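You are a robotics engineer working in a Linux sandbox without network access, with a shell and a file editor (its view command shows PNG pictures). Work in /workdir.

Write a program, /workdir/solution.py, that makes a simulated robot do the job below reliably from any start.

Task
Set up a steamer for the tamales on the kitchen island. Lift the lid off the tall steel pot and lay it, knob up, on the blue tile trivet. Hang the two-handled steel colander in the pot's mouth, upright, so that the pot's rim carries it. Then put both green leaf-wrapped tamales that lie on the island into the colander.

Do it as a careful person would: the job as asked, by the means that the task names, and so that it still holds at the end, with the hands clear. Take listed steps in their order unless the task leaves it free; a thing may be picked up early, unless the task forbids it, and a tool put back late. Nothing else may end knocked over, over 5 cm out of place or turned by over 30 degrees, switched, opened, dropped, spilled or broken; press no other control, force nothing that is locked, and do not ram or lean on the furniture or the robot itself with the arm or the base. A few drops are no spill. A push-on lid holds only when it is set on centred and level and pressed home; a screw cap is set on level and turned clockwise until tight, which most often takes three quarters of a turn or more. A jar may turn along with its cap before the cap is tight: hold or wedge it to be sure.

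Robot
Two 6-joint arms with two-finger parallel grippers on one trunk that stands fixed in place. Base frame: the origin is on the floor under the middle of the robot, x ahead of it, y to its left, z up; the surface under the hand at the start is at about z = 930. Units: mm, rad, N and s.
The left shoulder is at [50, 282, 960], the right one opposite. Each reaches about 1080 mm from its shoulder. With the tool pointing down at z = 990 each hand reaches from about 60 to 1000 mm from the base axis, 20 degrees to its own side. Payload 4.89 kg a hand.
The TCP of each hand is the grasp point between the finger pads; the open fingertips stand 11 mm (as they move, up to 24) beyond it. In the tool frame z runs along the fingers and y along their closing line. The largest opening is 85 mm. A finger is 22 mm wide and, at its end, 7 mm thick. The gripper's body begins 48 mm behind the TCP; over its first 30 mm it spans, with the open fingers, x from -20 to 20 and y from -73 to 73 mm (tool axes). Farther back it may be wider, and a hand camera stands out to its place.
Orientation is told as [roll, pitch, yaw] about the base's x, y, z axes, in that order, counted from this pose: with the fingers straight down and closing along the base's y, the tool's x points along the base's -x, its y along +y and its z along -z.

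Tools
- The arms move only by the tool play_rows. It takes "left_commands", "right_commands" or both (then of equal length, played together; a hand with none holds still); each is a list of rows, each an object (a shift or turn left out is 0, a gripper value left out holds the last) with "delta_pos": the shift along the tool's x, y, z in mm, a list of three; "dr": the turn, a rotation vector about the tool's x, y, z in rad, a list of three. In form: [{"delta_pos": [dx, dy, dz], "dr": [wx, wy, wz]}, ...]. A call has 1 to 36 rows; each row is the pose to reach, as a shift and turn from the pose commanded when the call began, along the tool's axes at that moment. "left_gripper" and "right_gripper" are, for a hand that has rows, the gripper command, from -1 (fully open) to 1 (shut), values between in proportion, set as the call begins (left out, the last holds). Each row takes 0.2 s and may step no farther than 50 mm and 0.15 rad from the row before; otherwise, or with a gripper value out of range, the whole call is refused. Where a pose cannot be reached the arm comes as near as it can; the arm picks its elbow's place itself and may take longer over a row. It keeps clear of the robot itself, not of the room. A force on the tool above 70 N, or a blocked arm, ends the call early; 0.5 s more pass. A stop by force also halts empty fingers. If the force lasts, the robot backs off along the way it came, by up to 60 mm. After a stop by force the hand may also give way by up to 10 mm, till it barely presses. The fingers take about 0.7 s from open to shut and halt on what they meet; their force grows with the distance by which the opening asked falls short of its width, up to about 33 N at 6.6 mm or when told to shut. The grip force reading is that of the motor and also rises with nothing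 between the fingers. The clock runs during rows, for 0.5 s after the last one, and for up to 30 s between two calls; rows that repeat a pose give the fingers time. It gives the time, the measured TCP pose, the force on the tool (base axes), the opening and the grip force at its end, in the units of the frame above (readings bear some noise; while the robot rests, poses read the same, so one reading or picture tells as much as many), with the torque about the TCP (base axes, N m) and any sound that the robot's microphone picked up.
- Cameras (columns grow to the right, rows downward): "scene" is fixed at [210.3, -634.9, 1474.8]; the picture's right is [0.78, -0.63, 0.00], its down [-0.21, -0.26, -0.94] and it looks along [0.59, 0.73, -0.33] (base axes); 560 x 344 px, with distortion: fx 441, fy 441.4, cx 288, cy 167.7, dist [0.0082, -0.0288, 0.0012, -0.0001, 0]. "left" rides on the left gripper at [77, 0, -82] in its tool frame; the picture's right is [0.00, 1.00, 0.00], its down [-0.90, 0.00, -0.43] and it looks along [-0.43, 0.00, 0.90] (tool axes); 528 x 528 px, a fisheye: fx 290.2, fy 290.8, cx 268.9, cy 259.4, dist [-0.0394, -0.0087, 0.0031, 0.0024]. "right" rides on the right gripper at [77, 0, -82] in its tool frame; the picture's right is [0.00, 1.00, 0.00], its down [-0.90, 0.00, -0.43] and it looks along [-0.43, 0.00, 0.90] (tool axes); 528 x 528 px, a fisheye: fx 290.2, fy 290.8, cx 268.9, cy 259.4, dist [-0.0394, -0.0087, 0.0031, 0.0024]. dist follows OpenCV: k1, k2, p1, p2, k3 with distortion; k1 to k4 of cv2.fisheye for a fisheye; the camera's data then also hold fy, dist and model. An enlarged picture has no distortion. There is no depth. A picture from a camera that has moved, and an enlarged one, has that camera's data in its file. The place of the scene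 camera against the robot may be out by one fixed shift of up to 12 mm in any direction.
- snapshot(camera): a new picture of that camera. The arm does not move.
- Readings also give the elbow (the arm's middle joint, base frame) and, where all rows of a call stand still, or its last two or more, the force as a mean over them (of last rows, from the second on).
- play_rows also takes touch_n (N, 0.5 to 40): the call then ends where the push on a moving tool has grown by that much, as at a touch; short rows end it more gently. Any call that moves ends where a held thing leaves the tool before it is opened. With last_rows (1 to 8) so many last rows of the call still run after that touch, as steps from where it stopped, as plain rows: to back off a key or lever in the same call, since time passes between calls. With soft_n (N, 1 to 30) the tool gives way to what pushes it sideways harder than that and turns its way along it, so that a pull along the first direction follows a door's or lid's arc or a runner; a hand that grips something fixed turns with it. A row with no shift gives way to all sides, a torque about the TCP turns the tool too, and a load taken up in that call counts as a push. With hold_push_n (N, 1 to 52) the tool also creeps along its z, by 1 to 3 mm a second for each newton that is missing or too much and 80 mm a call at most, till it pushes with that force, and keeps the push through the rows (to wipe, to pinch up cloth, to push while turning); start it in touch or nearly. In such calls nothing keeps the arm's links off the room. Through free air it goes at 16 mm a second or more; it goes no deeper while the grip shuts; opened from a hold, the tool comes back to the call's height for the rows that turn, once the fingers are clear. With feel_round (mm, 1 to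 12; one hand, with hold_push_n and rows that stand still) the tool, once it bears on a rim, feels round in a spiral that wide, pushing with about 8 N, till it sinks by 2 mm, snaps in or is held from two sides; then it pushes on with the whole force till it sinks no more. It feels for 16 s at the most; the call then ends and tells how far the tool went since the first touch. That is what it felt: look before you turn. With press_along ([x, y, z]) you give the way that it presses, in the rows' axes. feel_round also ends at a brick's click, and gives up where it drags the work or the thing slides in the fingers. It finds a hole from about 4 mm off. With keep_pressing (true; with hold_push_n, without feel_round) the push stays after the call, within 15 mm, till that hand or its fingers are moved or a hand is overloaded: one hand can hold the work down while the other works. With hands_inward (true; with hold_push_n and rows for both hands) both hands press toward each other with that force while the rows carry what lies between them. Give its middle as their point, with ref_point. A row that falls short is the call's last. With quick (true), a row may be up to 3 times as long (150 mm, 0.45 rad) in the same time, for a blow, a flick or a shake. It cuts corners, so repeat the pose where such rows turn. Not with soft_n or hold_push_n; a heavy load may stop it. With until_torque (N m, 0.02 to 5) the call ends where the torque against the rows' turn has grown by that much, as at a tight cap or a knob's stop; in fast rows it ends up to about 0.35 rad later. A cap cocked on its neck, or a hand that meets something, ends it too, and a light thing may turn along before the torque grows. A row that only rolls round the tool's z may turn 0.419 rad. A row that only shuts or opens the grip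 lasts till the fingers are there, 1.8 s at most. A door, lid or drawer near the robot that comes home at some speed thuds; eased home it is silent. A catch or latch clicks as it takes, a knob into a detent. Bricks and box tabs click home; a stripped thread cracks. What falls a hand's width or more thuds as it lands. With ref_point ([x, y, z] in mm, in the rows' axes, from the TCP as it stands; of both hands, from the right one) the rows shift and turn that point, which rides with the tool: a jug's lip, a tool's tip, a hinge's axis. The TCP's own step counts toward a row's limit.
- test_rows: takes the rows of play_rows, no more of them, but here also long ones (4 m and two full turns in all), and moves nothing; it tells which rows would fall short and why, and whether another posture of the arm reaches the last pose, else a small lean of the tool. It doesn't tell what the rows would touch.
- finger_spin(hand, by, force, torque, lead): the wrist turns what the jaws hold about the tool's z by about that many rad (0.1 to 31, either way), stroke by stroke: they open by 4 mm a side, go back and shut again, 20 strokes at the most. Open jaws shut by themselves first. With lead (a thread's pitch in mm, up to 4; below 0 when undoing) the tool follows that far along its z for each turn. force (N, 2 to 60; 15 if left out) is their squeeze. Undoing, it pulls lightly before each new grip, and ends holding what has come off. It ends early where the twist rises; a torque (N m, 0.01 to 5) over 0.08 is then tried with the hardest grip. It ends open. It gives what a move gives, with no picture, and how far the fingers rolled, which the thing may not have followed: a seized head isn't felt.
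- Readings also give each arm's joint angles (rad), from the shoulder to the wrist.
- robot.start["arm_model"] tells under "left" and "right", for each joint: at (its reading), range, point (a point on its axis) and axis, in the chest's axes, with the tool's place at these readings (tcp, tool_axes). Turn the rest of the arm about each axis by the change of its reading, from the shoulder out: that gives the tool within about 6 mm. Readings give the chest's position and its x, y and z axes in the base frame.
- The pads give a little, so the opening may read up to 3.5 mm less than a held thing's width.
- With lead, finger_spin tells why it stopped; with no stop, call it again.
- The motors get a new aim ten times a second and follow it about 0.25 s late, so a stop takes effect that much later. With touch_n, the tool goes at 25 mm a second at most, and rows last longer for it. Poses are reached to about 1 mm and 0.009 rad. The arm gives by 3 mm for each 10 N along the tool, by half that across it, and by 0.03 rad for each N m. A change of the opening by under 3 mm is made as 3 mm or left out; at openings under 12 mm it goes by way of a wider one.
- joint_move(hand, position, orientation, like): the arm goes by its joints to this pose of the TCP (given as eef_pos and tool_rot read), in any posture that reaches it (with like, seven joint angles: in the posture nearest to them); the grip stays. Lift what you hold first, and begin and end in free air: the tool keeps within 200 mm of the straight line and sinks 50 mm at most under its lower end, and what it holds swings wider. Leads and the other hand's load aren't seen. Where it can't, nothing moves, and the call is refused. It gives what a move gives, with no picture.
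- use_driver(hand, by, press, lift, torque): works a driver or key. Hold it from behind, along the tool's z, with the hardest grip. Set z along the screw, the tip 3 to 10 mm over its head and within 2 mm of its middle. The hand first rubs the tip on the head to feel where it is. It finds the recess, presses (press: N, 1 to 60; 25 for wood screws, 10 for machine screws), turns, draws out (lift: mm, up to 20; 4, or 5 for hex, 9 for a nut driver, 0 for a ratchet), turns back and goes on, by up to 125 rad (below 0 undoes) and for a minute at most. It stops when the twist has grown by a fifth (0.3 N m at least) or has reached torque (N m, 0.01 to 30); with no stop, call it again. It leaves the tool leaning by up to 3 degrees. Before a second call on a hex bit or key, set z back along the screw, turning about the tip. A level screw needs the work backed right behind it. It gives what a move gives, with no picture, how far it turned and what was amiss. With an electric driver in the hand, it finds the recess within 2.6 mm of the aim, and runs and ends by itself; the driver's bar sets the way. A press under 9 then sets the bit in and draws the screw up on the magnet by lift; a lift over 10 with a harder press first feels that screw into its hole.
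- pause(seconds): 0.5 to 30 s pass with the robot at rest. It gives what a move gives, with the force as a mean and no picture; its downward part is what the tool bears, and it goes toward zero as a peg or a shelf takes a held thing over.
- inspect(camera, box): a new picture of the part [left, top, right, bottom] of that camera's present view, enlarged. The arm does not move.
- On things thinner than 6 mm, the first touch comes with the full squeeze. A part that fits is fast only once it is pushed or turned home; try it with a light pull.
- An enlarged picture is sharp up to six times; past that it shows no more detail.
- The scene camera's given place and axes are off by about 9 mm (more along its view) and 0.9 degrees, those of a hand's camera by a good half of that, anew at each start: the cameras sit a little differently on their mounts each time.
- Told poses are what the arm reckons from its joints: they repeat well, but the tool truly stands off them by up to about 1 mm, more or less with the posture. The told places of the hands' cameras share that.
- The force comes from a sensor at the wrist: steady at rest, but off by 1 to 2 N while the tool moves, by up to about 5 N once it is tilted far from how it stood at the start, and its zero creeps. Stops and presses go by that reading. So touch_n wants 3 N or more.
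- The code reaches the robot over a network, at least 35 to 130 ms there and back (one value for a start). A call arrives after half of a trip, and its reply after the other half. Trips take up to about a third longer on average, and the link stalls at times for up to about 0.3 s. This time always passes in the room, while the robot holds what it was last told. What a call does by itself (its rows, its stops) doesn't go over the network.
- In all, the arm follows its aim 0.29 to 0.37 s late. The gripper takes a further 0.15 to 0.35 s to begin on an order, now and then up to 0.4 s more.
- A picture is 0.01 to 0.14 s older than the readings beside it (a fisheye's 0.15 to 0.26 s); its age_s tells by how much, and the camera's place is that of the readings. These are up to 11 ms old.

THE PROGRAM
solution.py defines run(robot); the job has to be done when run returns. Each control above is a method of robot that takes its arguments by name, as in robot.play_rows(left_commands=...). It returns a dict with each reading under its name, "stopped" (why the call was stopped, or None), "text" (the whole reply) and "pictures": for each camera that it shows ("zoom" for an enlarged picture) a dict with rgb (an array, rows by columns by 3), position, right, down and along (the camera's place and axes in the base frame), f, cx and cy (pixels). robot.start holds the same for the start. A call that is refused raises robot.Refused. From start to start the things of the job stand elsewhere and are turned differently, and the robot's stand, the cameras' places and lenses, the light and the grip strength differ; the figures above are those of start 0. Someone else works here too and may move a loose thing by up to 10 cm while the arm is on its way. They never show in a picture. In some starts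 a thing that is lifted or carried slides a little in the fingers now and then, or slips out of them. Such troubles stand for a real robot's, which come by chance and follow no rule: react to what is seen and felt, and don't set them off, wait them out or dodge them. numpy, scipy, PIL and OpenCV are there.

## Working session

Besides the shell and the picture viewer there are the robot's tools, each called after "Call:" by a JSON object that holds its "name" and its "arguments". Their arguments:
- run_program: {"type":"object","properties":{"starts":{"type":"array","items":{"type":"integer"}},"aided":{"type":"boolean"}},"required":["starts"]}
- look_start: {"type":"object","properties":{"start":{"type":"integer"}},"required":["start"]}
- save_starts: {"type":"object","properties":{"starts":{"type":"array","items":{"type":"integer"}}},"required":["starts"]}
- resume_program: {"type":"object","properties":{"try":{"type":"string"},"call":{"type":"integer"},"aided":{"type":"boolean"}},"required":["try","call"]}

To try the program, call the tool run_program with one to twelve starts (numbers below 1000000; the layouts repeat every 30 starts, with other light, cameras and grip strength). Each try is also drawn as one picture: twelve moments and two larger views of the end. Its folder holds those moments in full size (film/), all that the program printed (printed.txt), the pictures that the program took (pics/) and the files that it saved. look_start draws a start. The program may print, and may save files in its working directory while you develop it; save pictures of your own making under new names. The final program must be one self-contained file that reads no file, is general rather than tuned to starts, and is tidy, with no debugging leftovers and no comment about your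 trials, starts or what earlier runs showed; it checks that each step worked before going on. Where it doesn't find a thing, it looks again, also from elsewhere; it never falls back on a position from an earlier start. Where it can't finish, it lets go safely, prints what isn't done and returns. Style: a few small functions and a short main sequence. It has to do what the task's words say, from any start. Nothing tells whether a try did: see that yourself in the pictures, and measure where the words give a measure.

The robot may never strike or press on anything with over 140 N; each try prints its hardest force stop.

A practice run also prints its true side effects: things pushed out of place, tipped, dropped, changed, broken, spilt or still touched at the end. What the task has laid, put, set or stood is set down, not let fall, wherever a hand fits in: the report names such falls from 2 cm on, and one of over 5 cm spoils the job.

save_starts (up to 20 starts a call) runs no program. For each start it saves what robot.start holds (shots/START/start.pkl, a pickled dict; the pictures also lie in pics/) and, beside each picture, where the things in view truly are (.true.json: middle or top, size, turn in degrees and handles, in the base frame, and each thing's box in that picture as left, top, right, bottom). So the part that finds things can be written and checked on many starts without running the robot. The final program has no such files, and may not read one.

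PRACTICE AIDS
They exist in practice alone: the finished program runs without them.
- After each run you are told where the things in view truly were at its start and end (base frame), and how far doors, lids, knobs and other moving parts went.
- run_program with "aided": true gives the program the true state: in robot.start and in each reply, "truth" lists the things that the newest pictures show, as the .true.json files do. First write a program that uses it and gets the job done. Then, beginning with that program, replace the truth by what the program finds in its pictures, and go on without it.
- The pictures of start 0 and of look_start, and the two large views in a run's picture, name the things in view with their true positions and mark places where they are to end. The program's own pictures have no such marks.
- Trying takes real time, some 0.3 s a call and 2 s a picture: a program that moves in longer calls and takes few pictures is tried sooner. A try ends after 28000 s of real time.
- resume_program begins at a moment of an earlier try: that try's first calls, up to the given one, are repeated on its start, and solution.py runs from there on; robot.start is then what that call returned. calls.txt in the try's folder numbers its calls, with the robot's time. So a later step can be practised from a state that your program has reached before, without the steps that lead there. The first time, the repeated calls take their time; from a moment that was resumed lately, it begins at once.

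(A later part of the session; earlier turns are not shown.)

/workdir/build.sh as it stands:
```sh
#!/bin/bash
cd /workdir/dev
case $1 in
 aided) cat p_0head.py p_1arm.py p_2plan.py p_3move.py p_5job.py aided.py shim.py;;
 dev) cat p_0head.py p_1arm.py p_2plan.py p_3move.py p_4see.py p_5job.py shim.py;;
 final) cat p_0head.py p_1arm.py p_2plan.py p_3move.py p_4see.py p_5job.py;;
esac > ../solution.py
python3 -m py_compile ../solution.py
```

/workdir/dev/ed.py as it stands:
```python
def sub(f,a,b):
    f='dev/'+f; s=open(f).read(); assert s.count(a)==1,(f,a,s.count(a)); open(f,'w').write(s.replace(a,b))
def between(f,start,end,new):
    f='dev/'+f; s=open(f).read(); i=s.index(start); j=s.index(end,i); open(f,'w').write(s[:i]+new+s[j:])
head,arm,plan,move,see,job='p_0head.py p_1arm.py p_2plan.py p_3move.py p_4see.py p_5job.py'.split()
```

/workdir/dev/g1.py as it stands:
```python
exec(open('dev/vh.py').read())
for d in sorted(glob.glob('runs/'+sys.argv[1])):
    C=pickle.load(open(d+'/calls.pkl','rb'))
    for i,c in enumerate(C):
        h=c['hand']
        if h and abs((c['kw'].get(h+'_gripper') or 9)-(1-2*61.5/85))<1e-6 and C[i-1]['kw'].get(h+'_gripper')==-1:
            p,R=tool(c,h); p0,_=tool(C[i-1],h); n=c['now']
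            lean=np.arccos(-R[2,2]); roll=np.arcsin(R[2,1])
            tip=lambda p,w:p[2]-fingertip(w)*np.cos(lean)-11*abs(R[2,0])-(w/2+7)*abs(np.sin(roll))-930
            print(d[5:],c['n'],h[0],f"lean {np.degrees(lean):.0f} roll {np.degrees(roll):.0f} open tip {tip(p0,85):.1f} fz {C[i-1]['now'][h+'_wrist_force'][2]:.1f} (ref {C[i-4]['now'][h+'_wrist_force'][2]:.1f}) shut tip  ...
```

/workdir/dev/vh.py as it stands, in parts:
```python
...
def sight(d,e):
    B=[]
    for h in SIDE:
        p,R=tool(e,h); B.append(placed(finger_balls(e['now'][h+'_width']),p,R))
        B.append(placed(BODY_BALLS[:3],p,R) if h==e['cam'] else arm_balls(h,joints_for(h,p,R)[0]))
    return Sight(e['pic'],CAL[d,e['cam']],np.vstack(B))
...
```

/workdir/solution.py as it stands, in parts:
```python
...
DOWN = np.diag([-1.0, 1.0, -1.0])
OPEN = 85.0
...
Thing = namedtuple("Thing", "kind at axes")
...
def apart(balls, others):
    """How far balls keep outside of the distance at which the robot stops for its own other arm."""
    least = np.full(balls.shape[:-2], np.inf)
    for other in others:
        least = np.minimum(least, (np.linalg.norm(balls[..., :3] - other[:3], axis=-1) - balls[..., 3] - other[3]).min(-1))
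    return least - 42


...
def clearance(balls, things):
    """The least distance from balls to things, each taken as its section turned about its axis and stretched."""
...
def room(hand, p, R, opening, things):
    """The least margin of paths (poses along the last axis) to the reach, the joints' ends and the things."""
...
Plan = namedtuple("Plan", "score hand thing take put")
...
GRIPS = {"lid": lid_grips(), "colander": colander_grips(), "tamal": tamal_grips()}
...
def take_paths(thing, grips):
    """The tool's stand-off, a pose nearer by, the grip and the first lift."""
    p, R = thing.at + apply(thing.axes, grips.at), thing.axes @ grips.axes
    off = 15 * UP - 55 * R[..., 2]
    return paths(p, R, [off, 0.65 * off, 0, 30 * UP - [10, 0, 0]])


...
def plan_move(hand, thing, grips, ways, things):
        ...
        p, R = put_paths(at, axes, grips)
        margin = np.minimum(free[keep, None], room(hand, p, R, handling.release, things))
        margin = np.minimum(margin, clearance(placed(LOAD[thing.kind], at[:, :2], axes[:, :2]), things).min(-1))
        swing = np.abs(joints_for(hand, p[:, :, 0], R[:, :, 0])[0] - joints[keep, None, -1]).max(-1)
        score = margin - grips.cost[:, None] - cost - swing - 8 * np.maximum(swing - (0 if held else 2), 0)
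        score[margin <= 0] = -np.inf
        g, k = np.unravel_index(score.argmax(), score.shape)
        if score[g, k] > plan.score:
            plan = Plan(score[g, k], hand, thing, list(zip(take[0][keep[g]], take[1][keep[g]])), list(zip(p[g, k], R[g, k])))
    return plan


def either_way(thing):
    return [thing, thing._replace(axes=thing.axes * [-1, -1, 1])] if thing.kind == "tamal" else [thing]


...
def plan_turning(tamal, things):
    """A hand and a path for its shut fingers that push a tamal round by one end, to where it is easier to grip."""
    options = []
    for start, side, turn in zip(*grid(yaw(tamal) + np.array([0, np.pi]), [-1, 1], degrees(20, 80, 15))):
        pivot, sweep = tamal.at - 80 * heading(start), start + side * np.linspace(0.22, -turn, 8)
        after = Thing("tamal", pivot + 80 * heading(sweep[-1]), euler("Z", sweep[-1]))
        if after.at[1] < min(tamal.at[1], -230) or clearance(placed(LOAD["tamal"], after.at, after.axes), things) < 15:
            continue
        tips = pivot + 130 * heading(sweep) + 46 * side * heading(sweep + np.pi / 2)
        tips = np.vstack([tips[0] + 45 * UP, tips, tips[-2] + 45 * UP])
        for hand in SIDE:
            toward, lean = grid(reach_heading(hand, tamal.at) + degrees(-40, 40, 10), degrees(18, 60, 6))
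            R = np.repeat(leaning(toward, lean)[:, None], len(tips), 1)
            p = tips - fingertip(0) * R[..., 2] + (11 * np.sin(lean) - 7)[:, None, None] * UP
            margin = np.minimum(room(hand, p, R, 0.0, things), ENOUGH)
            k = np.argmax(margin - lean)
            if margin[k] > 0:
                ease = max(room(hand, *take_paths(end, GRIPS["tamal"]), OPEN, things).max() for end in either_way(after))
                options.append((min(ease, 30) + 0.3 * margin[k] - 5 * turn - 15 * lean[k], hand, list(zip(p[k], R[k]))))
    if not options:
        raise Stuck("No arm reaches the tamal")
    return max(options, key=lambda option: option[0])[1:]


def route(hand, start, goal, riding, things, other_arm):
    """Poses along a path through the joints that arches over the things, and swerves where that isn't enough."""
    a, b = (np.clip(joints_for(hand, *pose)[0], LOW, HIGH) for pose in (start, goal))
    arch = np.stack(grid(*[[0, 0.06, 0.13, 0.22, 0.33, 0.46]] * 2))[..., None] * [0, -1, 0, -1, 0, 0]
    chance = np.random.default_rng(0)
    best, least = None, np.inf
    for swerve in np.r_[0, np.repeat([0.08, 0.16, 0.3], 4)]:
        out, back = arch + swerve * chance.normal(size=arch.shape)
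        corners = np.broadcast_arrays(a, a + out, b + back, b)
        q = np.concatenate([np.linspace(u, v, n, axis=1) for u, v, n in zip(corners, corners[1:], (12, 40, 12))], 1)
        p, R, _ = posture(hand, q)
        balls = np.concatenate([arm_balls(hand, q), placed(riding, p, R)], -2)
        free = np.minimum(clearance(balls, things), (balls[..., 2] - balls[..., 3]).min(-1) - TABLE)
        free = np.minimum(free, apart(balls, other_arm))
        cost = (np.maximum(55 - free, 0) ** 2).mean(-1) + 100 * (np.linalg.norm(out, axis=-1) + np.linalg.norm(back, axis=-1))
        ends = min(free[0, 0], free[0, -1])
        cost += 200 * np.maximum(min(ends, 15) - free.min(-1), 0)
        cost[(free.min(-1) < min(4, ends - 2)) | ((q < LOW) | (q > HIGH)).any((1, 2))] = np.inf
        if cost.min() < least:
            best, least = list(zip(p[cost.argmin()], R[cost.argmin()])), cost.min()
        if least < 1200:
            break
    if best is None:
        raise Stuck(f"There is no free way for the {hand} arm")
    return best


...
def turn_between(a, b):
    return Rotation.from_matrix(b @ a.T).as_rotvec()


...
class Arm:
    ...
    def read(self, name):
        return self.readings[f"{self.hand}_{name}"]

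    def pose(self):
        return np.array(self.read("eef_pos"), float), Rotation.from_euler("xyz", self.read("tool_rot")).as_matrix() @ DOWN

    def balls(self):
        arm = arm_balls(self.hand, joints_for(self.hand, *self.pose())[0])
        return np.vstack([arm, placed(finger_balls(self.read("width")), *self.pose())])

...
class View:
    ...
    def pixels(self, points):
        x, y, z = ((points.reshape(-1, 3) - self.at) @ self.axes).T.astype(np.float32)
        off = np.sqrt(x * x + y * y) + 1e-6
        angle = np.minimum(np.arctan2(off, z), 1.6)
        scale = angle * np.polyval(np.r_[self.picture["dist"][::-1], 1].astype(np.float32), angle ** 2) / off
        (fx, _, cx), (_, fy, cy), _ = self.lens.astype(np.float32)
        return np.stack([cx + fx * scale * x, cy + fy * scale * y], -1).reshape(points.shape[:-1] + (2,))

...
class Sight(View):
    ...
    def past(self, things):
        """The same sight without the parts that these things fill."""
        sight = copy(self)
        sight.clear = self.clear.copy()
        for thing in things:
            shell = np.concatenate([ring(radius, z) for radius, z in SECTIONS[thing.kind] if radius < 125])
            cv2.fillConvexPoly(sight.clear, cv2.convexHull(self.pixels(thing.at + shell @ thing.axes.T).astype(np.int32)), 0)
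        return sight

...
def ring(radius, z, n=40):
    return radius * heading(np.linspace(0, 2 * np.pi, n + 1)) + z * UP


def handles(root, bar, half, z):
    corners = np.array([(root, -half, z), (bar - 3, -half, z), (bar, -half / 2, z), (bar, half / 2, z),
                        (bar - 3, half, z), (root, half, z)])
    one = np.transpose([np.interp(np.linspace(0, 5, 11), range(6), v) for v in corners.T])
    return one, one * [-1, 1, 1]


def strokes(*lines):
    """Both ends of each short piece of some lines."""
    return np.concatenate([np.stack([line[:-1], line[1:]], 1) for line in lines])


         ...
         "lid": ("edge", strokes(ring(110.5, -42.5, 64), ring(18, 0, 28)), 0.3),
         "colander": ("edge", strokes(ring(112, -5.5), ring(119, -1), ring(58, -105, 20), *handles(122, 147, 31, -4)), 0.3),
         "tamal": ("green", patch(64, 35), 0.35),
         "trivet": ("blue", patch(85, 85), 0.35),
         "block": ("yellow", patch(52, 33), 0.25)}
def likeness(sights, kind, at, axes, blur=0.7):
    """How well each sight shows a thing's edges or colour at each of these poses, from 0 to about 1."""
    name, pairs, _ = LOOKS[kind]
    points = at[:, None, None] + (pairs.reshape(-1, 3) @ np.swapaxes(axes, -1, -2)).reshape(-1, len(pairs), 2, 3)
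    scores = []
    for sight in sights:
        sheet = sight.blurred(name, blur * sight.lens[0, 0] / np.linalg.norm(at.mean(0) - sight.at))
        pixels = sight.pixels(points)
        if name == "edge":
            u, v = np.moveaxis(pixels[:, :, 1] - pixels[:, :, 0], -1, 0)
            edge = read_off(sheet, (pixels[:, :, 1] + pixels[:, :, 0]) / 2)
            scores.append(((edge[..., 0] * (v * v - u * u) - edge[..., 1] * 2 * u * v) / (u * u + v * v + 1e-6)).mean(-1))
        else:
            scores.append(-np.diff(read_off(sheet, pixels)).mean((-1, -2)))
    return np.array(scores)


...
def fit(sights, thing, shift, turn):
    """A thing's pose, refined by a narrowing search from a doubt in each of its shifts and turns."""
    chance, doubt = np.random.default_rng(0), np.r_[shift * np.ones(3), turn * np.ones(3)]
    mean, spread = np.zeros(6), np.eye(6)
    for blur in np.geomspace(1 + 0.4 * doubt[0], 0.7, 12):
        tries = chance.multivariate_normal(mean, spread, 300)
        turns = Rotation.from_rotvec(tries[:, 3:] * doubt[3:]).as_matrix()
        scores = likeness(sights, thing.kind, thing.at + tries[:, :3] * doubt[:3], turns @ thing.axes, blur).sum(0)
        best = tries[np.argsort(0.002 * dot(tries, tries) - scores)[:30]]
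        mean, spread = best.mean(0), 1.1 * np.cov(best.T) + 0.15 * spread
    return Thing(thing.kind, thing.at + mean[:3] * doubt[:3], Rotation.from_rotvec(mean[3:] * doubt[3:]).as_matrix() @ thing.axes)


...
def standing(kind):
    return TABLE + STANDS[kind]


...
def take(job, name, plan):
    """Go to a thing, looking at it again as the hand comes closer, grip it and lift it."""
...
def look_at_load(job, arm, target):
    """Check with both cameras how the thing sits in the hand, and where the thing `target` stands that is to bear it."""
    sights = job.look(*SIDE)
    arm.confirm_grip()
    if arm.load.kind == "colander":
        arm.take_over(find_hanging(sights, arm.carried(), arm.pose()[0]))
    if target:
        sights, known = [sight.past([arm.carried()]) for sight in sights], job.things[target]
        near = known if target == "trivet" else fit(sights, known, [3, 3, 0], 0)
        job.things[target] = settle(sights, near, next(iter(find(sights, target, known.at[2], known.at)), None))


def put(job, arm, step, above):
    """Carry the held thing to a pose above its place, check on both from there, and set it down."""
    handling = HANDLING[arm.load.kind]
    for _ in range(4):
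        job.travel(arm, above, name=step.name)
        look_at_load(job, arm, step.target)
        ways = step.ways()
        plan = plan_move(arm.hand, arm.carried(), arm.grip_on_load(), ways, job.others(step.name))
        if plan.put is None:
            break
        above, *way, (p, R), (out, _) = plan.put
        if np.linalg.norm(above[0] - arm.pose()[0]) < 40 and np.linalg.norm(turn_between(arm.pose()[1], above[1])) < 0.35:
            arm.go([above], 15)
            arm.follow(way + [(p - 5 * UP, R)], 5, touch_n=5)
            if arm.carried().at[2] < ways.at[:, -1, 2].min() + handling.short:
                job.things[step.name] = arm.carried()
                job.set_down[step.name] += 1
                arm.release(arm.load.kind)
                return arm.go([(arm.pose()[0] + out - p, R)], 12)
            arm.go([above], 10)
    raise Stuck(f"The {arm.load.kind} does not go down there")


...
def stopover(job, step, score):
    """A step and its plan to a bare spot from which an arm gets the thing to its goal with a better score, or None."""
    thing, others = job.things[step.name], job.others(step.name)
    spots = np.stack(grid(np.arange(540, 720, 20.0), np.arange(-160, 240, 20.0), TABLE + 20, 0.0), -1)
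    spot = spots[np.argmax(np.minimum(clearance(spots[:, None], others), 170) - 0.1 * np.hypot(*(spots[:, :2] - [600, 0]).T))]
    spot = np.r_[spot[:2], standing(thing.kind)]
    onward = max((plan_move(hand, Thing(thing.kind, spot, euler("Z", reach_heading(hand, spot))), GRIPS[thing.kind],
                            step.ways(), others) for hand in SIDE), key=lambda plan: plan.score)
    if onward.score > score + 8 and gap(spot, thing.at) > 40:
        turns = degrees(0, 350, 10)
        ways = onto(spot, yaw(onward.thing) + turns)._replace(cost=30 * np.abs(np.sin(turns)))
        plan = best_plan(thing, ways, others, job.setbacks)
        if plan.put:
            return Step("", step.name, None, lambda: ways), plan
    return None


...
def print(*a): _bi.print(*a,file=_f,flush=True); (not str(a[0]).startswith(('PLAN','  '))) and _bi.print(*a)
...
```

View /workdir/runs/066_start49/film.png

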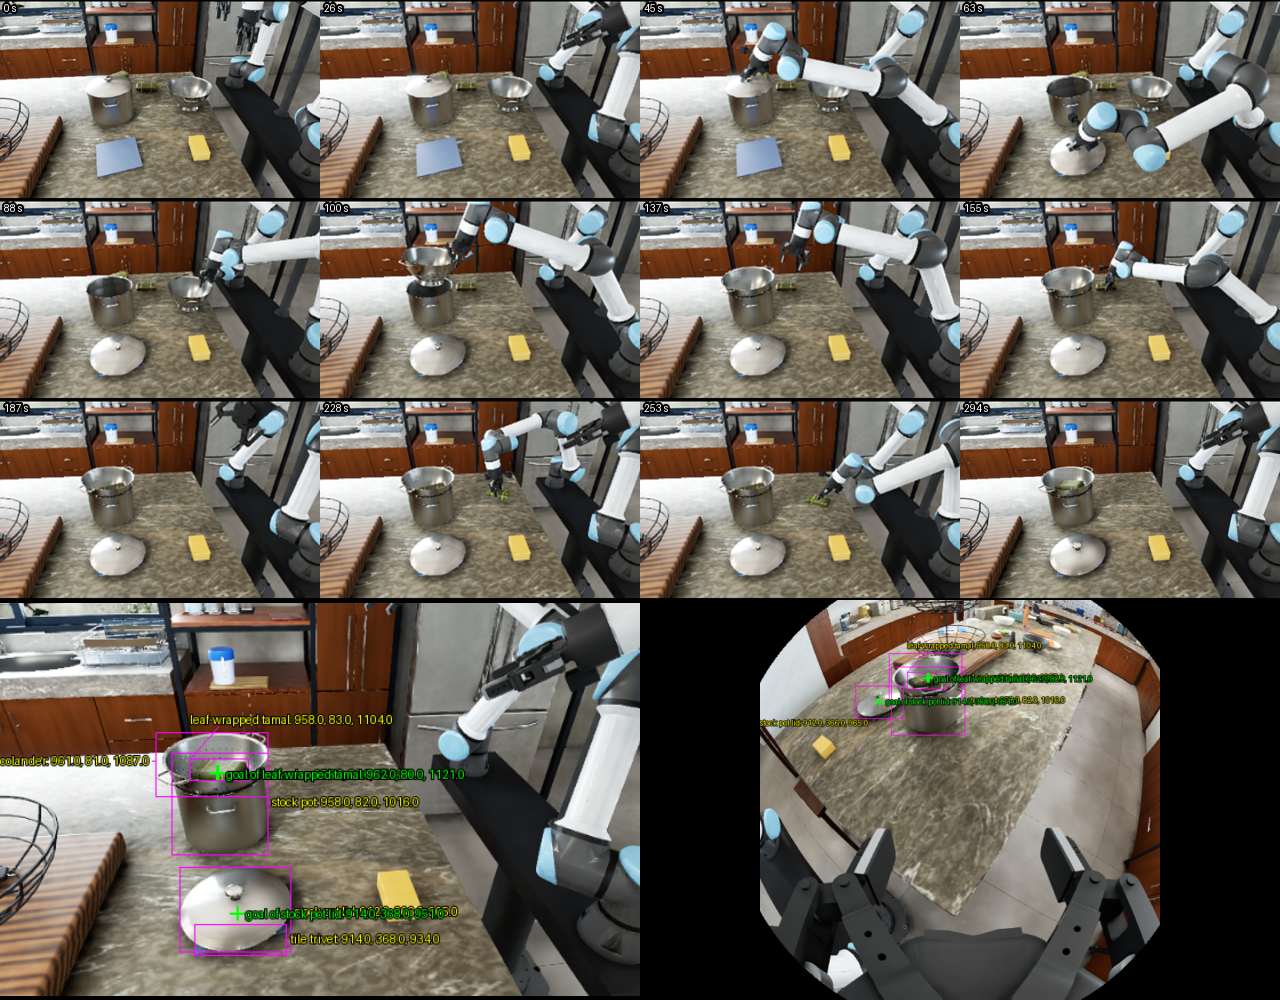

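```bash
cd /workdir; python3 dev/g1.py '066*' | cut -c1-220; ./build.sh final; awk 'length>120{print FILENAME":"FNR": "length}' dev/p_*.py; python3 - <<'E'
import ast,re
src=open('solution.py').read()
t=ast.parse(src)
names=set()
for n in ast.walk(t):
    if isinstance(n,(ast.FunctionDef,ast.ClassDef)): names.add(n.name)
for n in t.body:
    if isinstance(n,ast.Assign):
        for x in ast.walk(n):
            if isinstance(x,ast.Name) and isinstance(x.ctx,ast.Store): names.add(x.id)
    if isinstance(n,(ast.Import,ast.ImportFrom)):
        for a in n.names: names.add(a.asname or a.name)
for k in sorted(names):
    if len(re.findall(r'\b'+k+r'\b',src))<2: print('unused',k)
E
./build.sh dev
```

```text
066_start35 83 l lean 20 roll -0 open tip 0.1 fz 0.8 (ref 0.9) shut tip low -4.8 end 1.3 w 65.7 F 14.9 fz -1.2
066_start35 115 r lean 20 roll 0 open tip 0.1 fz 2.6 (ref 0.3) shut tip low -4.7 end 1.4 w 65.2 F 13.9 fz 0.5
066_start43 82 l lean 20 roll 0 open tip -0.0 fz 2.4 (ref 0.4) shut tip low -4.8 end 1.4 w 66.6 F 20.7 fz 0.6
066_start43 115 l lean 20 roll -0 open tip -0.2 fz 2.0 (ref 0.9) shut tip low -5.0 end 1.5 w 66.3 F 18.2 fz 0.3
066_start44 81 l lean 26 roll 1 open tip -0.5 fz 2.0 (ref 0.8) shut tip low -5.1 end 1.6 w 64.0 F 12.0 fz -1.4
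066_start44 122 r lean 32 roll -0 open tip -0.3 fz 1.3 (ref 0.3) shut tip low -4.6 end 2.2 w 64.0 F 12.5 fz -1.5
066_start47 82 l lean 26 roll 0 open tip -0.8 fz -0.1 (ref 0.4) shut tip low -5.4 end 2.0 w 66.4 F 16.6 fz -1.7
066_start47 114 l lean 26 roll -0 open tip -0.0 fz 0.4 (ref 0.3) shut tip low -4.6 end 3.3 w 67.2 F 19.7 fz -1.3
066_start48 82 l lean 26 roll -0 open tip 0.9 fz 2.6 (ref 0.0) shut tip low -3.7 end 1.9 w 67.7 F 23.5 fz 0.8
066_start48 114 r lean 38 roll 0 open tip -0.1 fz 3.4 (ref 0.6) shut tip low -4.2 end 0.7 w 67.1 F 21.8 fz 0.6
066_start49 82 l lean 26 roll -0 open tip -0.3 fz 0.2 (ref 0.8) shut tip low -5.0 end 2.4 w 65.7 F 9.8 fz -1.3
066_start49 114 r lean 14 roll 0 open tip 0.1 fz 1.1 (ref 0.5) shut tip low -4.9 end 3.5 w 66.0 F 12.6 fz -1.4
066_start49 143 l lean 32 roll -0 open tip -0.3 fz 2.3 (ref 1.5) shut tip low -4.6 end 2.7 w 65.3 F 10.6 fz -0.7
066_start61 83 l lean 38 roll 0 open tip 0.3 fz 5.5 (ref 2.2) shut tip low -3.8 end 1.7 w 66.4 F 21.0 fz 2.8
066_start61 114 r lean 26 roll 0 open tip -0.4 fz 0.0 (ref -0.6) shut tip low -5.0 end 2.6 w 65.2 F 15.7 fz -2.5
066_start61 144 l lean 26 roll -0 open tip 0.0 fz 3.3 (ref 1.9) shut tip low -4.6 end 1.8 w 65.9 F 19.2 fz 1.7
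066_start74 105 r lean 20 roll 0 open tip 0.4 fz 0.0 (ref 0.5) shut tip low -4.4 end 1.9 w 64.4 F 13.1 fz -1.4
066_start74 135 l lean 14 roll 0 open tip 0.0 fz -1.0 (ref 0.3) shut tip low -5.0 end 1.8 w 64.8 F 14.6 fz -2.2
066_start74 166 l lean 26 roll -0 open tip -0.3 fz -0.1 (ref -1.0) shut tip low -5.0 end 2.7 w 64.8 F 13.0 fz -3.2
dev/p_1arm.py:91: 123
dev/p_2plan.py:133: 125
dev/p_2plan.py:166: 121
dev/p_2plan.py:187: 126
dev/p_3move.py:32: 122
dev/p_4see.py:95: 125
dev/p_4see.py:133: 124
dev/p_4see.py:150: 122
dev/p_4see.py:179: 130
dev/p_5job.py:177: 121
dev/p_5job.py:199: 122
dev/p_5job.py:244: 126
unused run
```

```bash
cd /workdir; python3 - <<'E'
exec(open('dev/ed.py').read())
sub(arm,'''        least = np.minimum(least, (np.linalg.norm(balls[..., :3] - other[:3], axis=-1) - balls[..., 3] - other[3]).min(-1))
''','''        between = np.linalg.norm(balls[..., :3] - other[:3], axis=-1) - balls[..., 3] - other[3]
        least = np.minimum(least, between.min(-1))
''')
sub(plan,'''            plan = Plan(score[g, k], hand, thing, list(zip(take[0][keep[g]], take[1][keep[g]])), list(zip(p[g, k], R[g, k])))
''','''            taking = list(zip(take[0][keep[g]], take[1][keep[g]]))
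            plan = Plan(score[g, k], hand, thing, taking, list(zip(p[g, k], R[g, k])))
''')
sub(plan,'''                ease = max(room(hand, *take_paths(end, GRIPS["tamal"]), OPEN, things).max() for end in either_way(after))
''','''                ease = max(room(hand, *take_paths(end, GRIPS["tamal"]), OPEN, things).max()
                           for end in either_way(after))
''')
sub(plan,'''        cost = (np.maximum(55 - free, 0) ** 2).mean(-1) + 100 * (np.linalg.norm(out, axis=-1) + np.linalg.norm(back, axis=-1))
        ends = min(free[0, 0], free[0, -1])
''','''        detour = np.linalg.norm(out, axis=-1) + np.linalg.norm(back, axis=-1)
        ends = min(free[0, 0], free[0, -1])
        cost = (np.maximum(55 - free, 0) ** 2).mean(-1) + 100 * detour
''')
sub(move,'''        return np.array(self.read("eef_pos"), float), Rotation.from_euler("xyz", self.read("tool_rot")).as_matrix() @ DOWN
''','''        turn = Rotation.from_euler("xyz", self.read("tool_rot")).as_matrix()
        return np.array(self.read("eef_pos"), float), turn @ DOWN
''')
sub(see,'''            cv2.fillConvexPoly(sight.clear, cv2.convexHull(self.pixels(thing.at + shell @ thing.axes.T).astype(np.int32)), 0)
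''','''            outline = cv2.convexHull(self.pixels(thing.at + shell @ thing.axes.T).astype(np.int32))
            cv2.fillConvexPoly(sight.clear, outline, 0)
''')
sub(see,'''         "colander": ("edge", strokes(ring(112, -5.5), ring(119, -1), ring(58, -105, 20), *handles(122, 147, 31, -4)), 0.3),
''','''         "colander": ("edge", strokes(ring(112, -5.5), ring(119, -1), ring(58, -105, 20),
                                      *handles(122, 147, 31, -4)), 0.3),
''')
sub(see,'''            scores.append(((edge[..., 0] * (v * v - u * u) - edge[..., 1] * 2 * u * v) / (u * u + v * v + 1e-6)).mean(-1))
''','''            along = (edge[..., 0] * (v * v - u * u) - edge[..., 1] * 2 * u * v) / (u * u + v * v + 1e-6)
            scores.append(along.mean(-1))
''')
sub(see,'''    return Thing(thing.kind, thing.at + mean[:3] * doubt[:3], Rotation.from_rotvec(mean[3:] * doubt[3:]).as_matrix() @ thing.axes)
''','''    change = mean * doubt
    return Thing(thing.kind, thing.at + change[:3], Rotation.from_rotvec(change[3:]).as_matrix() @ thing.axes)
''')
sub(job,'''"""Check with both cameras how the thing sits in the hand, and where the thing `target` stands that is to bear it."""''','''"""Check with both cameras how the thing sits in the hand, and where the `target` stands that is to bear it."""''')
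sub(job,'''        if np.linalg.norm(above[0] - arm.pose()[0]) < 40 and np.linalg.norm(turn_between(arm.pose()[1], above[1])) < 0.35:
''','''        place, axes = arm.pose()
        if np.linalg.norm(above[0] - place) < 40 and np.linalg.norm(turn_between(axes, above[1])) < 0.35:
''')
sub(job,'''    spot = spots[np.argmax(np.minimum(clearance(spots[:, None], others), 170) - 0.1 * np.hypot(*(spots[:, :2] - [600, 0]).T))]
    spot = np.r_[spot[:2], standing(thing.kind)]
''','''    merit = np.minimum(clearance(spots[:, None], others), 170) - 0.1 * np.hypot(*(spots[:, :2] - [600, 0]).T)
    spot = np.r_[spots[merit.argmax(), :2], standing(thing.kind)]
''')
E
awk 'length>120{print FILENAME":"FNR": "length}' dev/p_*.py; ./build.sh final; tail -c 120 solution.py | od -c | tail -3; grep -n -B3 "^# ------" solution.py | head -60; ./build.sh dev
```

```text
0000140   N   o   t       d   o   n   e   :   "   ,       s   t   e   p
0000160   .   w   o   r   d   s   )  \n
0000170
39-    """A step can't go on as planned."""
40-
41-
42:# ---------------------------------------------------------------- geometry
--
92-    return Thing(thing.kind, np.r_[thing.at[:2], z], euler("Z", yaw(thing)))
93-
94-
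95:# ---------------------------------------------------------------- the arms' reach and clearance
--
221-    return margin
222-
223-
224:# ---------------------------------------------------------------- grips, resting places and plans
--
423-    return best
424-
425-
426:# ---------------------------------------------------------------- moving the arms
--
538-            raise Stuck(f"The {self.load.kind} is not in the {self.hand} hand")
539-
540-
541:# ---------------------------------------------------------------- pictures
--
643-        return cv2.GaussianBlur(sheet, None, pixels)
644-
645-
646:# ---------------------------------------------------------------- finding things
--
757-    return [thing for k, thing in enumerate(found) if all(gap(thing.at, surer.at) > 65 for surer in found[:k])]
758-
759-
760:# ---------------------------------------------------------------- keeping track of things
--
877-        job.errors[hand] = calibrate(pictures + [job.snap(hand)])
878-
879-
880:# ---------------------------------------------------------------- the steps
```

Call:
{"name": "run_program", "arguments": {"starts": [60,62,64,65,66,69,70,71,72,75,76,79], "aided": true}}

```text
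start 60: the program ran to its end; ended at 313 s after 187 calls; force stops 0; side effects: none; picture: runs/067_start60/film.png
truly, at the start (base frame, mm): stock pot lid middle [935.0, 117.0, 1123.0], turned 151.0 degrees; tile trivet middle [959.0, 465.0, 934.0], turned -104.0 degrees; colander middle [567.0, 242.0, 992.0], turned -93.0 degrees; stock pot middle [935.0, 117.0, 1016.0], turned 151.0 degrees; leaf-wrapped tamal middle [688.0, -66.0, 944.0], turned -102.0 degrees; leaf-wrapped tamal middle [963.0, -205.0, 944.0], turned 55.0 degrees
truly, at the end (base frame, mm): stock pot lid middle [958.0, 466.0, 965.0], turned 157.0 degrees; tile trivet middle [959.0, 465.0, 934.0], turned -104.0 degrees; colander middle [933.0, 117.0, 1087.0], turned -73.0 degrees; stock pot middle [935.0, 117.0, 1016.0], turned 151.0 degrees; leaf-wrapped tamal middle [937.0, 117.0, 1106.0], turned 157.0 degrees
The left arm did not get there: stopped in row 6 (left hand): the held thing left the tool; the commanded pose is now the measured one.

start 62: the program ran to its end; ended at 226 s after 132 calls; force stops 0; side effects: none; picture: runs/067_start62/film.png
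truly, at the start (base frame, mm): stock pot lid middle [878.0, -12.0, 1123.0], turned 108.0 degrees; tile trivet middle [806.0, 311.0, 934.0], turned 115.0 degrees; colander middle [516.0, 24.0, 992.0], turned 13.0 degrees; stock pot middle [878.0, -12.0, 1016.0], turned 108.0 degrees; leaf-wrapped tamal middle [546.0, -298.0, 944.0], turned 100.0 degrees; leaf-wrapped tamal middle [788.0, -363.0, 944.0], turned -5.0 degrees
truly, at the end (base frame, mm): stock pot lid middle [805.0, 308.0, 965.0], turned 88.0 degrees; tile trivet middle [806.0, 311.0, 934.0], turned 115.0 degrees; colander middle [877.0, -12.0, 1087.0], turned 60.0 degrees; stock pot middle [878.0, -12.0, 1016.0], turned 108.0 degrees; leaf-wrapped tamal middle [878.0, -13.0, 1079.0], turned 146.0 degrees; leaf-wrapped tamal middle [876.0, -14.0, 1107.0], turned 36.0 degrees

start 64: the program ran to its end; ended at 287 s after 163 calls; force stops 0; side effects: none; picture: runs/067_start64/film.png
truly, at the start (base frame, mm): stock pot lid middle [916.0, 86.0, 1123.0], turned 172.0 degrees; tile trivet middle [937.0, 350.0, 934.0], turned -111.0 degrees; colander middle [573.0, 45.0, 992.0], turned 176.0 degrees; stock pot middle [916.0, 86.0, 1016.0], turned 172.0 degrees; leaf-wrapped tamal middle [493.0, -282.0, 944.0], turned 56.0 degrees; leaf-wrapped tamal middle [936.0, -262.0, 944.0], turned 1.0 degrees
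truly, at the end (base frame, mm): stock pot lid middle [929.0, 348.0, 965.0], turned -149.0 degrees; tile trivet middle [937.0, 350.0, 934.0], turned -111.0 degrees; colander middle [916.0, 90.0, 1087.0], turned 138.0 degrees; stock pot middle [916.0, 87.0, 1016.0], turned 172.0 degrees; leaf-wrapped tamal middle [915.0, 87.0, 1079.0], turned 143.0 degrees; leaf-wrapped tamal middle [915.0, 85.0, 1107.0], turned 159.0 degrees

start 65: the program ran to its end; ended at 265 s after 150 calls; force stops 0; side effects: none; picture: runs/067_start65/film.png
truly, at the start (base frame, mm): stock pot lid middle [778.0, 0.0, 1123.0], turned -1.0 degrees; tile trivet middle [837.0, 351.0, 934.0], turned -122.0 degrees; colander middle [480.0, 20.0, 992.0], turned 90.0 degrees; stock pot middle [778.0, 0.0, 1016.0], turned -1.0 degrees; leaf-wrapped tamal middle [485.0, -302.0, 944.0], turned -72.0 degrees; leaf-wrapped tamal middle [710.0, -251.0, 944.0], turned -17.0 degrees; block of cheese middle [450.0, 320.0, 950.0]
truly, at the end (base frame, mm): stock pot lid middle [835.0, 352.0, 965.0], turned 41.0 degrees; tile trivet middle [837.0, 351.0, 934.0], turned -122.0 degrees; colander middle [777.0, 0.0, 1087.0], turned 108.0 degrees; stock pot middle [778.0, 0.0, 1016.0], turned -1.0 degrees; leaf-wrapped tamal middle [779.0, -3.0, 1079.0], turned -36.0 degrees; leaf-wrapped tamal middle [779.0, -1.0, 1107.0], turned -112.0 degrees
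The tamal is not where it was.

start 66: the program ran to its end; ended at 257 s after 144 calls; force stops 0; side effects: none; picture: runs/067_start66/film.png
truly, at the start (base frame, mm): stock pot lid middle [963.0, -39.0, 1123.0], turned 91.0 degrees; tile trivet middle [992.0, 328.0, 934.0], turned 91.0 degrees; colander middle [710.0, 92.0, 992.0], turned -92.0 degrees; stock pot middle [963.0, -39.0, 1016.0], turned 91.0 degrees; leaf-wrapped tamal middle [786.0, -207.0, 944.0], turned 92.0 degrees; leaf-wrapped tamal middle [1006.0, -262.0, 944.0], turned -135.0 degrees
truly, at the end (base frame, mm): stock pot lid middle [988.0, 330.0, 965.0], turned 84.0 degrees; tile trivet middle [992.0, 328.0, 934.0], turned 91.0 degrees; colander middle [963.0, -37.0, 1087.0], turned -61.0 degrees; stock pot middle [964.0, -38.0, 1016.0], turned 91.0 degrees; leaf-wrapped tamal middle [969.0, -37.0, 1079.0], turned 22.0 degrees; leaf-wrapped tamal middle [958.0, -41.0, 1106.0], turned -158.0 degrees
The colander is not where it was.

start 69: the program ran to its end; ended at 269 s after 136 calls; force stops 0; side effects: none; picture: runs/067_start69/film.png
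truly, at the start (base frame, mm): stock pot lid middle [940.0, 73.0, 1123.0], turned 164.0 degrees; tile trivet middle [769.0, 438.0, 934.0], turned -19.0 degrees; colander middle [536.0, 93.0, 992.0], turned 89.0 degrees; stock pot middle [940.0, 73.0, 1016.0], turned 164.0 degrees; leaf-wrapped tamal middle [692.0, -199.0, 944.0], turned -27.0 degrees; leaf-wrapped tamal middle [870.0, -197.0, 944.0], turned -57.0 degrees; block of cheese middle [494.0, 370.0, 950.0]
truly, at the end (base frame, mm): stock pot lid middle [766.0, 437.0, 965.0], turned -128.0 degrees; tile trivet middle [769.0, 438.0, 934.0], turned -19.0 degrees; colander middle [939.0, 72.0, 1087.0], turned 41.0 degrees; stock pot middle [940.0, 73.0, 1016.0], turned 164.0 degrees; leaf-wrapped tamal middle [931.0, 75.0, 1079.0], turned 8.0 degrees; leaf-wrapped tamal middle [947.0, 64.0, 1103.0], turned -23.0 degrees

start 70: the program ran to its end; ended at 542 s after 289 calls; force stops 0; side effects: none; picture: runs/067_start70/film.png
truly, at the start (base frame, mm): stock pot lid middle [921.0, 72.0, 1123.0], turned -94.0 degrees; tile trivet middle [810.0, 383.0, 934.0], turned -78.0 degrees; colander middle [518.0, -39.0, 992.0], turned 86.0 degrees; stock pot middle [921.0, 72.0, 1016.0], turned -94.0 degrees; leaf-wrapped tamal middle [525.0, -313.0, 944.0], turned 161.0 degrees; leaf-wrapped tamal middle [1022.0, -283.0, 944.0], turned 0.0 degrees; block of cheese middle [530.0, 243.0, 950.0]
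truly, at the end (base frame, mm): stock pot lid middle [807.0, 384.0, 965.0], turned -115.0 degrees; tile trivet middle [810.0, 383.0, 934.0], turned -78.0 degrees; colander middle [921.0, 71.0, 1087.0], turned 75.0 degrees; stock pot middle [921.0, 72.0, 1016.0], turned -94.0 degrees; leaf-wrapped tamal middle [922.0, 72.0, 1079.0], turned -175.0 degrees; leaf-wrapped tamal middle [915.0, 64.0, 1107.0], turned -143.0 degrees
The left arm did not get there: stopped in row 10 (left hand): the held thing left the tool; the commanded pose is now the measured one.
The right arm did not get there: stopped in row 14 (right hand): the held thing left the tool; the commanded pose is now the measured one.
The right arm did not get there: stopped in row 4 (right hand): the held thing left the tool; the commanded pose is now the measured one.
The left arm did not get there: stopped in row 4 (left hand): the held thing left the tool; the commanded pose is now the measured one.
The left arm did not get there: stopped in row 4 (left hand): the held thing left the tool; the commanded pose is now the measured one.

start 71: the program ran to its end; ended at 248 s after 148 calls; force stops 0; side effects: none; picture: runs/067_start71/film.png
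truly, at the start (base frame, mm): stock pot lid middle [824.0, -79.0, 1123.0], turned 179.0 degrees; tile trivet middle [644.0, 314.0, 934.0], turned -176.0 degrees; colander middle [504.0, -94.0, 992.0], turned -3.0 degrees; stock pot middle [824.0, -79.0, 1016.0], turned 179.0 degrees; leaf-wrapped tamal middle [431.0, -336.0, 944.0], turned -171.0 degrees; leaf-wrapped tamal middle [828.0, -355.0, 944.0], turned -126.0 degrees; block of cheese middle [433.0, 220.0, 950.0]
truly, at the end (base frame, mm): stock pot lid middle [644.0, 314.0, 965.0], turned -131.0 degrees; tile trivet middle [644.0, 314.0, 934.0], turned -176.0 degrees; colander middle [826.0, -81.0, 1087.0], turned -59.0 degrees; stock pot middle [824.0, -79.0, 1016.0], turned 179.0 degrees; leaf-wrapped tamal middle [827.0, -80.0, 1080.0], turned -142.0 degrees; leaf-wrapped tamal middle [830.0, -77.0, 1108.0], turned -128.0 degrees
The tamal is not where it was.

start 72: the program ran to its end; ended at 316 s after 175 calls; force stops 0; side effects: none; picture: runs/067_start72/film.png
truly, at the start (base frame, mm): stock pot lid middle [1005.0, 82.0, 1123.0], turned -178.0 degrees; tile trivet middle [850.0, 365.0, 934.0], turned 90.0 degrees; colander middle [552.0, 83.0, 992.0], turned 110.0 degrees; stock pot middle [1005.0, 82.0, 1016.0], turned -178.0 degrees; leaf-wrapped tamal middle [619.0, -166.0, 944.0], turned 168.0 degrees; leaf-wrapped tamal middle [856.0, -204.0, 944.0], turned 145.0 degrees
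truly, at the end (base frame, mm): stock pot lid middle [848.0, 364.0, 965.0], turned 153.0 degrees; tile trivet middle [850.0, 365.0, 934.0], turned 90.0 degrees; colander middle [1006.0, 83.0, 1087.0], turned 69.0 degrees; stock pot middle [1005.0, 82.0, 1016.0], turned -178.0 degrees; leaf-wrapped tamal middle [1006.0, 81.0, 1107.0], turned 158.0 degrees; leaf-wrapped tamal middle [1009.0, 82.0, 1079.0], turned 160.0 degrees
The tamal is not where it was.

start 75: the program ran to its end; ended at 277 s after 147 calls; force stops 0; side effects: none; picture: runs/067_start75/film.png
truly, at the start (base frame, mm): stock pot lid middle [965.0, 15.0, 1123.0], turned -8.0 degrees; tile trivet middle [677.0, 239.0, 934.0], turned 83.0 degrees; colander middle [490.0, -27.0, 992.0], turned -92.0 degrees; stock pot middle [965.0, 15.0, 1016.0], turned -8.0 degrees; leaf-wrapped tamal middle [430.0, -347.0, 944.0], turned 3.0 degrees; leaf-wrapped tamal middle [992.0, -348.0, 944.0], turned -125.0 degrees; block of cheese middle [530.0, 237.0, 950.0]
truly, at the end (base frame, mm): stock pot lid middle [674.0, 238.0, 965.0], turned 41.0 degrees; tile trivet middle [677.0, 239.0, 934.0], turned 83.0 degrees; colander middle [964.0, 14.0, 1087.0], turned -105.0 degrees; stock pot middle [965.0, 15.0, 1016.0], turned -8.0 degrees; leaf-wrapped tamal middle [973.0, 11.0, 1078.0], turned -7.0 degrees; leaf-wrapped tamal middle [974.0, 20.0, 1106.0], turned -141.0 degrees
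The colander is not where it was.

start 76: the program ran to its end; ended at 242 s after 134 calls; force stops 0; side effects: none; picture: runs/067_start76/film.png
truly, at the start (base frame, mm): stock pot lid middle [871.0, 66.0, 1123.0], turned 80.0 degrees; tile trivet middle [800.0, 387.0, 934.0], turned 90.0 degrees; colander middle [499.0, 80.0, 992.0], turned 100.0 degrees; stock pot middle [871.0, 66.0, 1016.0], turned 80.0 degrees; leaf-wrapped tamal middle [504.0, -175.0, 944.0], turned -82.0 degrees; leaf-wrapped tamal middle [942.0, -223.0, 944.0], turned 25.0 degrees
truly, at the end (base frame, mm): stock pot lid middle [799.0, 386.0, 965.0], turned 138.0 degrees; tile trivet middle [800.0, 387.0, 934.0], turned 90.0 degrees; colander middle [871.0, 66.0, 1087.0], turned 69.0 degrees; stock pot middle [871.0, 67.0, 1016.0], turned 80.0 degrees; leaf-wrapped tamal middle [874.0, 67.0, 1079.0], turned -40.0 degrees; leaf-wrapped tamal middle [869.0, 64.0, 1107.0], turned 37.0 degrees

start 79: the program ran to its end; ended at 394 s after 218 calls; force stops 0; side effects: none; picture: runs/067_start79/film.png
truly, at the start (base frame, mm): stock pot lid middle [958.0, 82.0, 1123.0], turned -83.0 degrees; tile trivet middle [914.0, 368.0, 934.0], turned -169.0 degrees; colander middle [550.0, 35.0, 992.0], turned -99.0 degrees; stock pot middle [958.0, 82.0, 1016.0], turned -83.0 degrees; leaf-wrapped tamal middle [777.0, -178.0, 944.0], turned 176.0 degrees; leaf-wrapped tamal middle [960.0, -362.0, 944.0], turned -143.0 degrees
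truly, at the end (base frame, mm): stock pot lid middle [911.0, 365.0, 965.0], turned -100.0 degrees; tile trivet middle [914.0, 368.0, 934.0], turned -169.0 degrees; colander middle [953.0, 84.0, 1088.0], turned 118.0 degrees; stock pot middle [956.0, 84.0, 1016.0], turned -82.0 degrees; leaf-wrapped tamal middle [945.0, 84.0, 1079.0], turned -174.0 degrees; leaf-wrapped tamal middle [947.0, 84.0, 1107.0], turned -22.0 degrees
```

```bash
cd /workdir; cut -c1-330 runs/067_start60/trace.txt | tail -32; python3 dev/g1.py '067_start[67]0' | cut -c1-200;  python3 dev/g1.py '067_start79' | cut -c1-200
```

```text
  [73] CLOSE tamal[690, -63, 944] t0 e[2, 3, 0]
  [76] CLOSE tamal[690, -63, 944] t0 e[2, 3, 0]
  [79] CLOSE tamal[689, -67, 944] t0 e[1, -1, 0]
  [89] LOAD tamal[904, 139, 1188] t10 e[-3, 2, 2] -> colander[936, 117, 1150] t0 e[3, 0, 0]
    [91] stop stopped in row 25 (left hand): the force on the tool changed by as much as was asked; the 
  [96] INSIDE True
  [101] SURVEY True in=1 colander[938, 118, 1150] t0 e[5, 1, 0] 0.39 | lid[962, 466, 982] t0 e[4, 0, -4] 0.35 | pot[938, 118, 1102] t0 e[3, 1, 0] 0.13 | trivet[959, 466, 938] t0 e[0, 1, 0] 0.00 | block[533, 522, 950] t0  0.61 | tamal[963, -201, 944] t0 e[0, 4, 0] 0.58
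  [101] PLAN tamal right -24.5 [ 940.  122. 1133.]
  [101] PLAN tamal right 10.6 [602.  -1. 949.]
  [104] CLOSE tamal[963, -205, 944] t0 e[0, 0, 0]
  [107] CLOSE tamal[963, -205, 944] t0 e[0, 0, 0]
  [110] CLOSE tamal[963, -204, 944] t0 e[0, 1, 0]
  [120] LOAD tamal[599, -1, 994] t0 e[1, -1, 1]
    [122] stop stopped in row 11 (right hand): the force on the tool changed by as much as was asked; the
  [130] SURVEY True in=1 colander[937, 118, 1150] t0 e[4, 1, 0] 0.39 | lid[964, 465, 982] t0 e[6, -1, -4] 0.31 | pot[937, 118, 1102] t0 e[2, 1, 0] 0.13 | trivet[959, 466, 938] t0 e[0, 1, 0] 0.01 | block[533, 522, 950] t0  0.60 | tamal[600, 0, 944] t0 e[1, -1, 0] 0.66
  [130] PLAN tamal left 8.2 [ 934.  119. 1109.]
  [133] CLOSE tamal[601, 0, 944] t0 e[2, -1, 0]
  [136] CLOSE tamal[601, 1, 944] t0 e[2, 0, 0]
  [139] CLOSE tamal[601, 0, 944] t0 e[2, -1, 0]
    [145] stop stopped in row 6 (left hand): the held thing left the tool; the commanded pose is now the 
The left arm did not get there: stopped in row 6 (left hand): the held thing left the tool; the commanded pose is now the measured one.
  [151] INSIDE False
  [156] SURVEY True in=1 colander[938, 117, 1150] t0 e[5, 0, 0] 0.43 | lid[964, 465, 982] t0 e[6, -1, -4] 0.32 | pot[938, 117, 1102] t0 e[3, 0, 0] 0.14 | trivet[959, 466, 938] t0 e[0, 1, 0] 0.00 | block[533, 522, 950] t0  0.58 | tamal[501, -66, 944] t0 e[1, 3, 0] 0.70
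  [156] PLAN tamal left 7.0 [ 936.  118. 1109.]
  [159] CLOSE tamal[499, -67, 944] t0 e[-1, 2, 0]
  [162] CLOSE tamal[499, -66, 944] t0 e[-1, 3, 0]
  [165] CLOSE tamal[502, -70, 944] t0 e[2, -1, 0]
  [175] LOAD tamal[901, 125, 1187] t0 e[-3, 1, 2] -> colander[937, 116, 1150] t0 e[4, -1, 0]
    [177] stop stopped in row 20 (left hand): the force on the tool changed by as much as was asked; the 
  [182] INSIDE True
  [187] SURVEY True in=2 colander[939, 118, 1150] t0 e[6, 1, 0] 0.41 | lid[963, 467, 982] t0 e[5, 1, -4] 0.32 | pot[939, 118, 1102] t0 e[4, 1, 0] 0.22 | trivet[959, 466, 938] t0 e[0, 1, 0] 0.01 | block[533, 522, 950] t0  0.62
  cpu 32
067_start60 81 l lean 14 roll 0 open tip 0.2 fz 1.2 (ref 0.0) shut tip low -4.8 end 1.5 w 67.2 F 12.0 fz -2.1
067_start60 112 r lean 20 roll 0 open tip 0.3 fz 1.1 (ref 0.6) shut tip low -4.5 end 1.8 w 66.6 F 11.5 fz -2.1
067_start60 141 l lean 26 roll -0 open tip -0.0 fz 2.4 (ref 0.2) shut tip low -4.6 end 1.7 w 65.9 F 10.9 fz -1.8
067_start60 167 l lean 26 roll 0 open tip 0.3 fz 2.6 (ref 0.4) shut tip low -4.3 end 1.9 w 65.9 F 11.2 fz -1.8
067_start70 104 l lean 25 roll 0 open tip -0.6 fz 3.0 (ref 2.2) shut tip low -5.2 end 1.5 w 68.9 F 19.2 fz -0.5
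067_start70 137 r lean 26 roll -0 open tip 0.6 fz 4.4 (ref 2.1) shut tip low -4.0 end 1.6 w 67.9 F 18.8 fz 1.7
067_start70 163 r lean 32 roll -0 open tip 0.6 fz 5.2 (ref 2.6) shut tip low -3.8 end 1.5 w 68.2 F 18.3 fz 3.0
067_start70 188 r lean 20 roll 0 open tip 0.4 fz 4.2 (ref 1.8) shut tip low -4.4 end 1.5 w 68.9 F 19.2 fz 0.2
067_start70 218 l lean 26 roll -0 open tip -0.6 fz 2.1 (ref 1.7) shut tip low -5.2 end 2.5 w 68.9 F 18.3 fz 0.0
067_start70 244 l lean 26 roll -0 open tip 0.3 fz 2.0 (ref 2.6) shut tip low -4.3 end 1.9 w 68.9 F 17.7 fz 0.2
067_start70 269 r lean 26 roll 0 open tip 0.6 fz 1.7 (ref -0.7) shut tip low -4.0 end 1.7 w 68.9 F 19.2 fz -2.7
067_start79 137 l lean 26 roll 0 open tip -0.3 fz 1.1 (ref 0.9) shut tip low -4.9 end 2.2 w 66.0 F 15.2 fz -0.8
067_start79 169 r lean 14 roll -0 open tip -0.2 fz 0.3 (ref 0.0) shut tip low -5.2 end 2.8 w 67.1 F 19.0 fz -1.5
067_start79 198 l lean 20 roll -0 open tip 0.0 fz 0.3 (ref 0.4) shut tip low -4.8 end 2.8 w 66.8 F 18.4 fz -1.9
```

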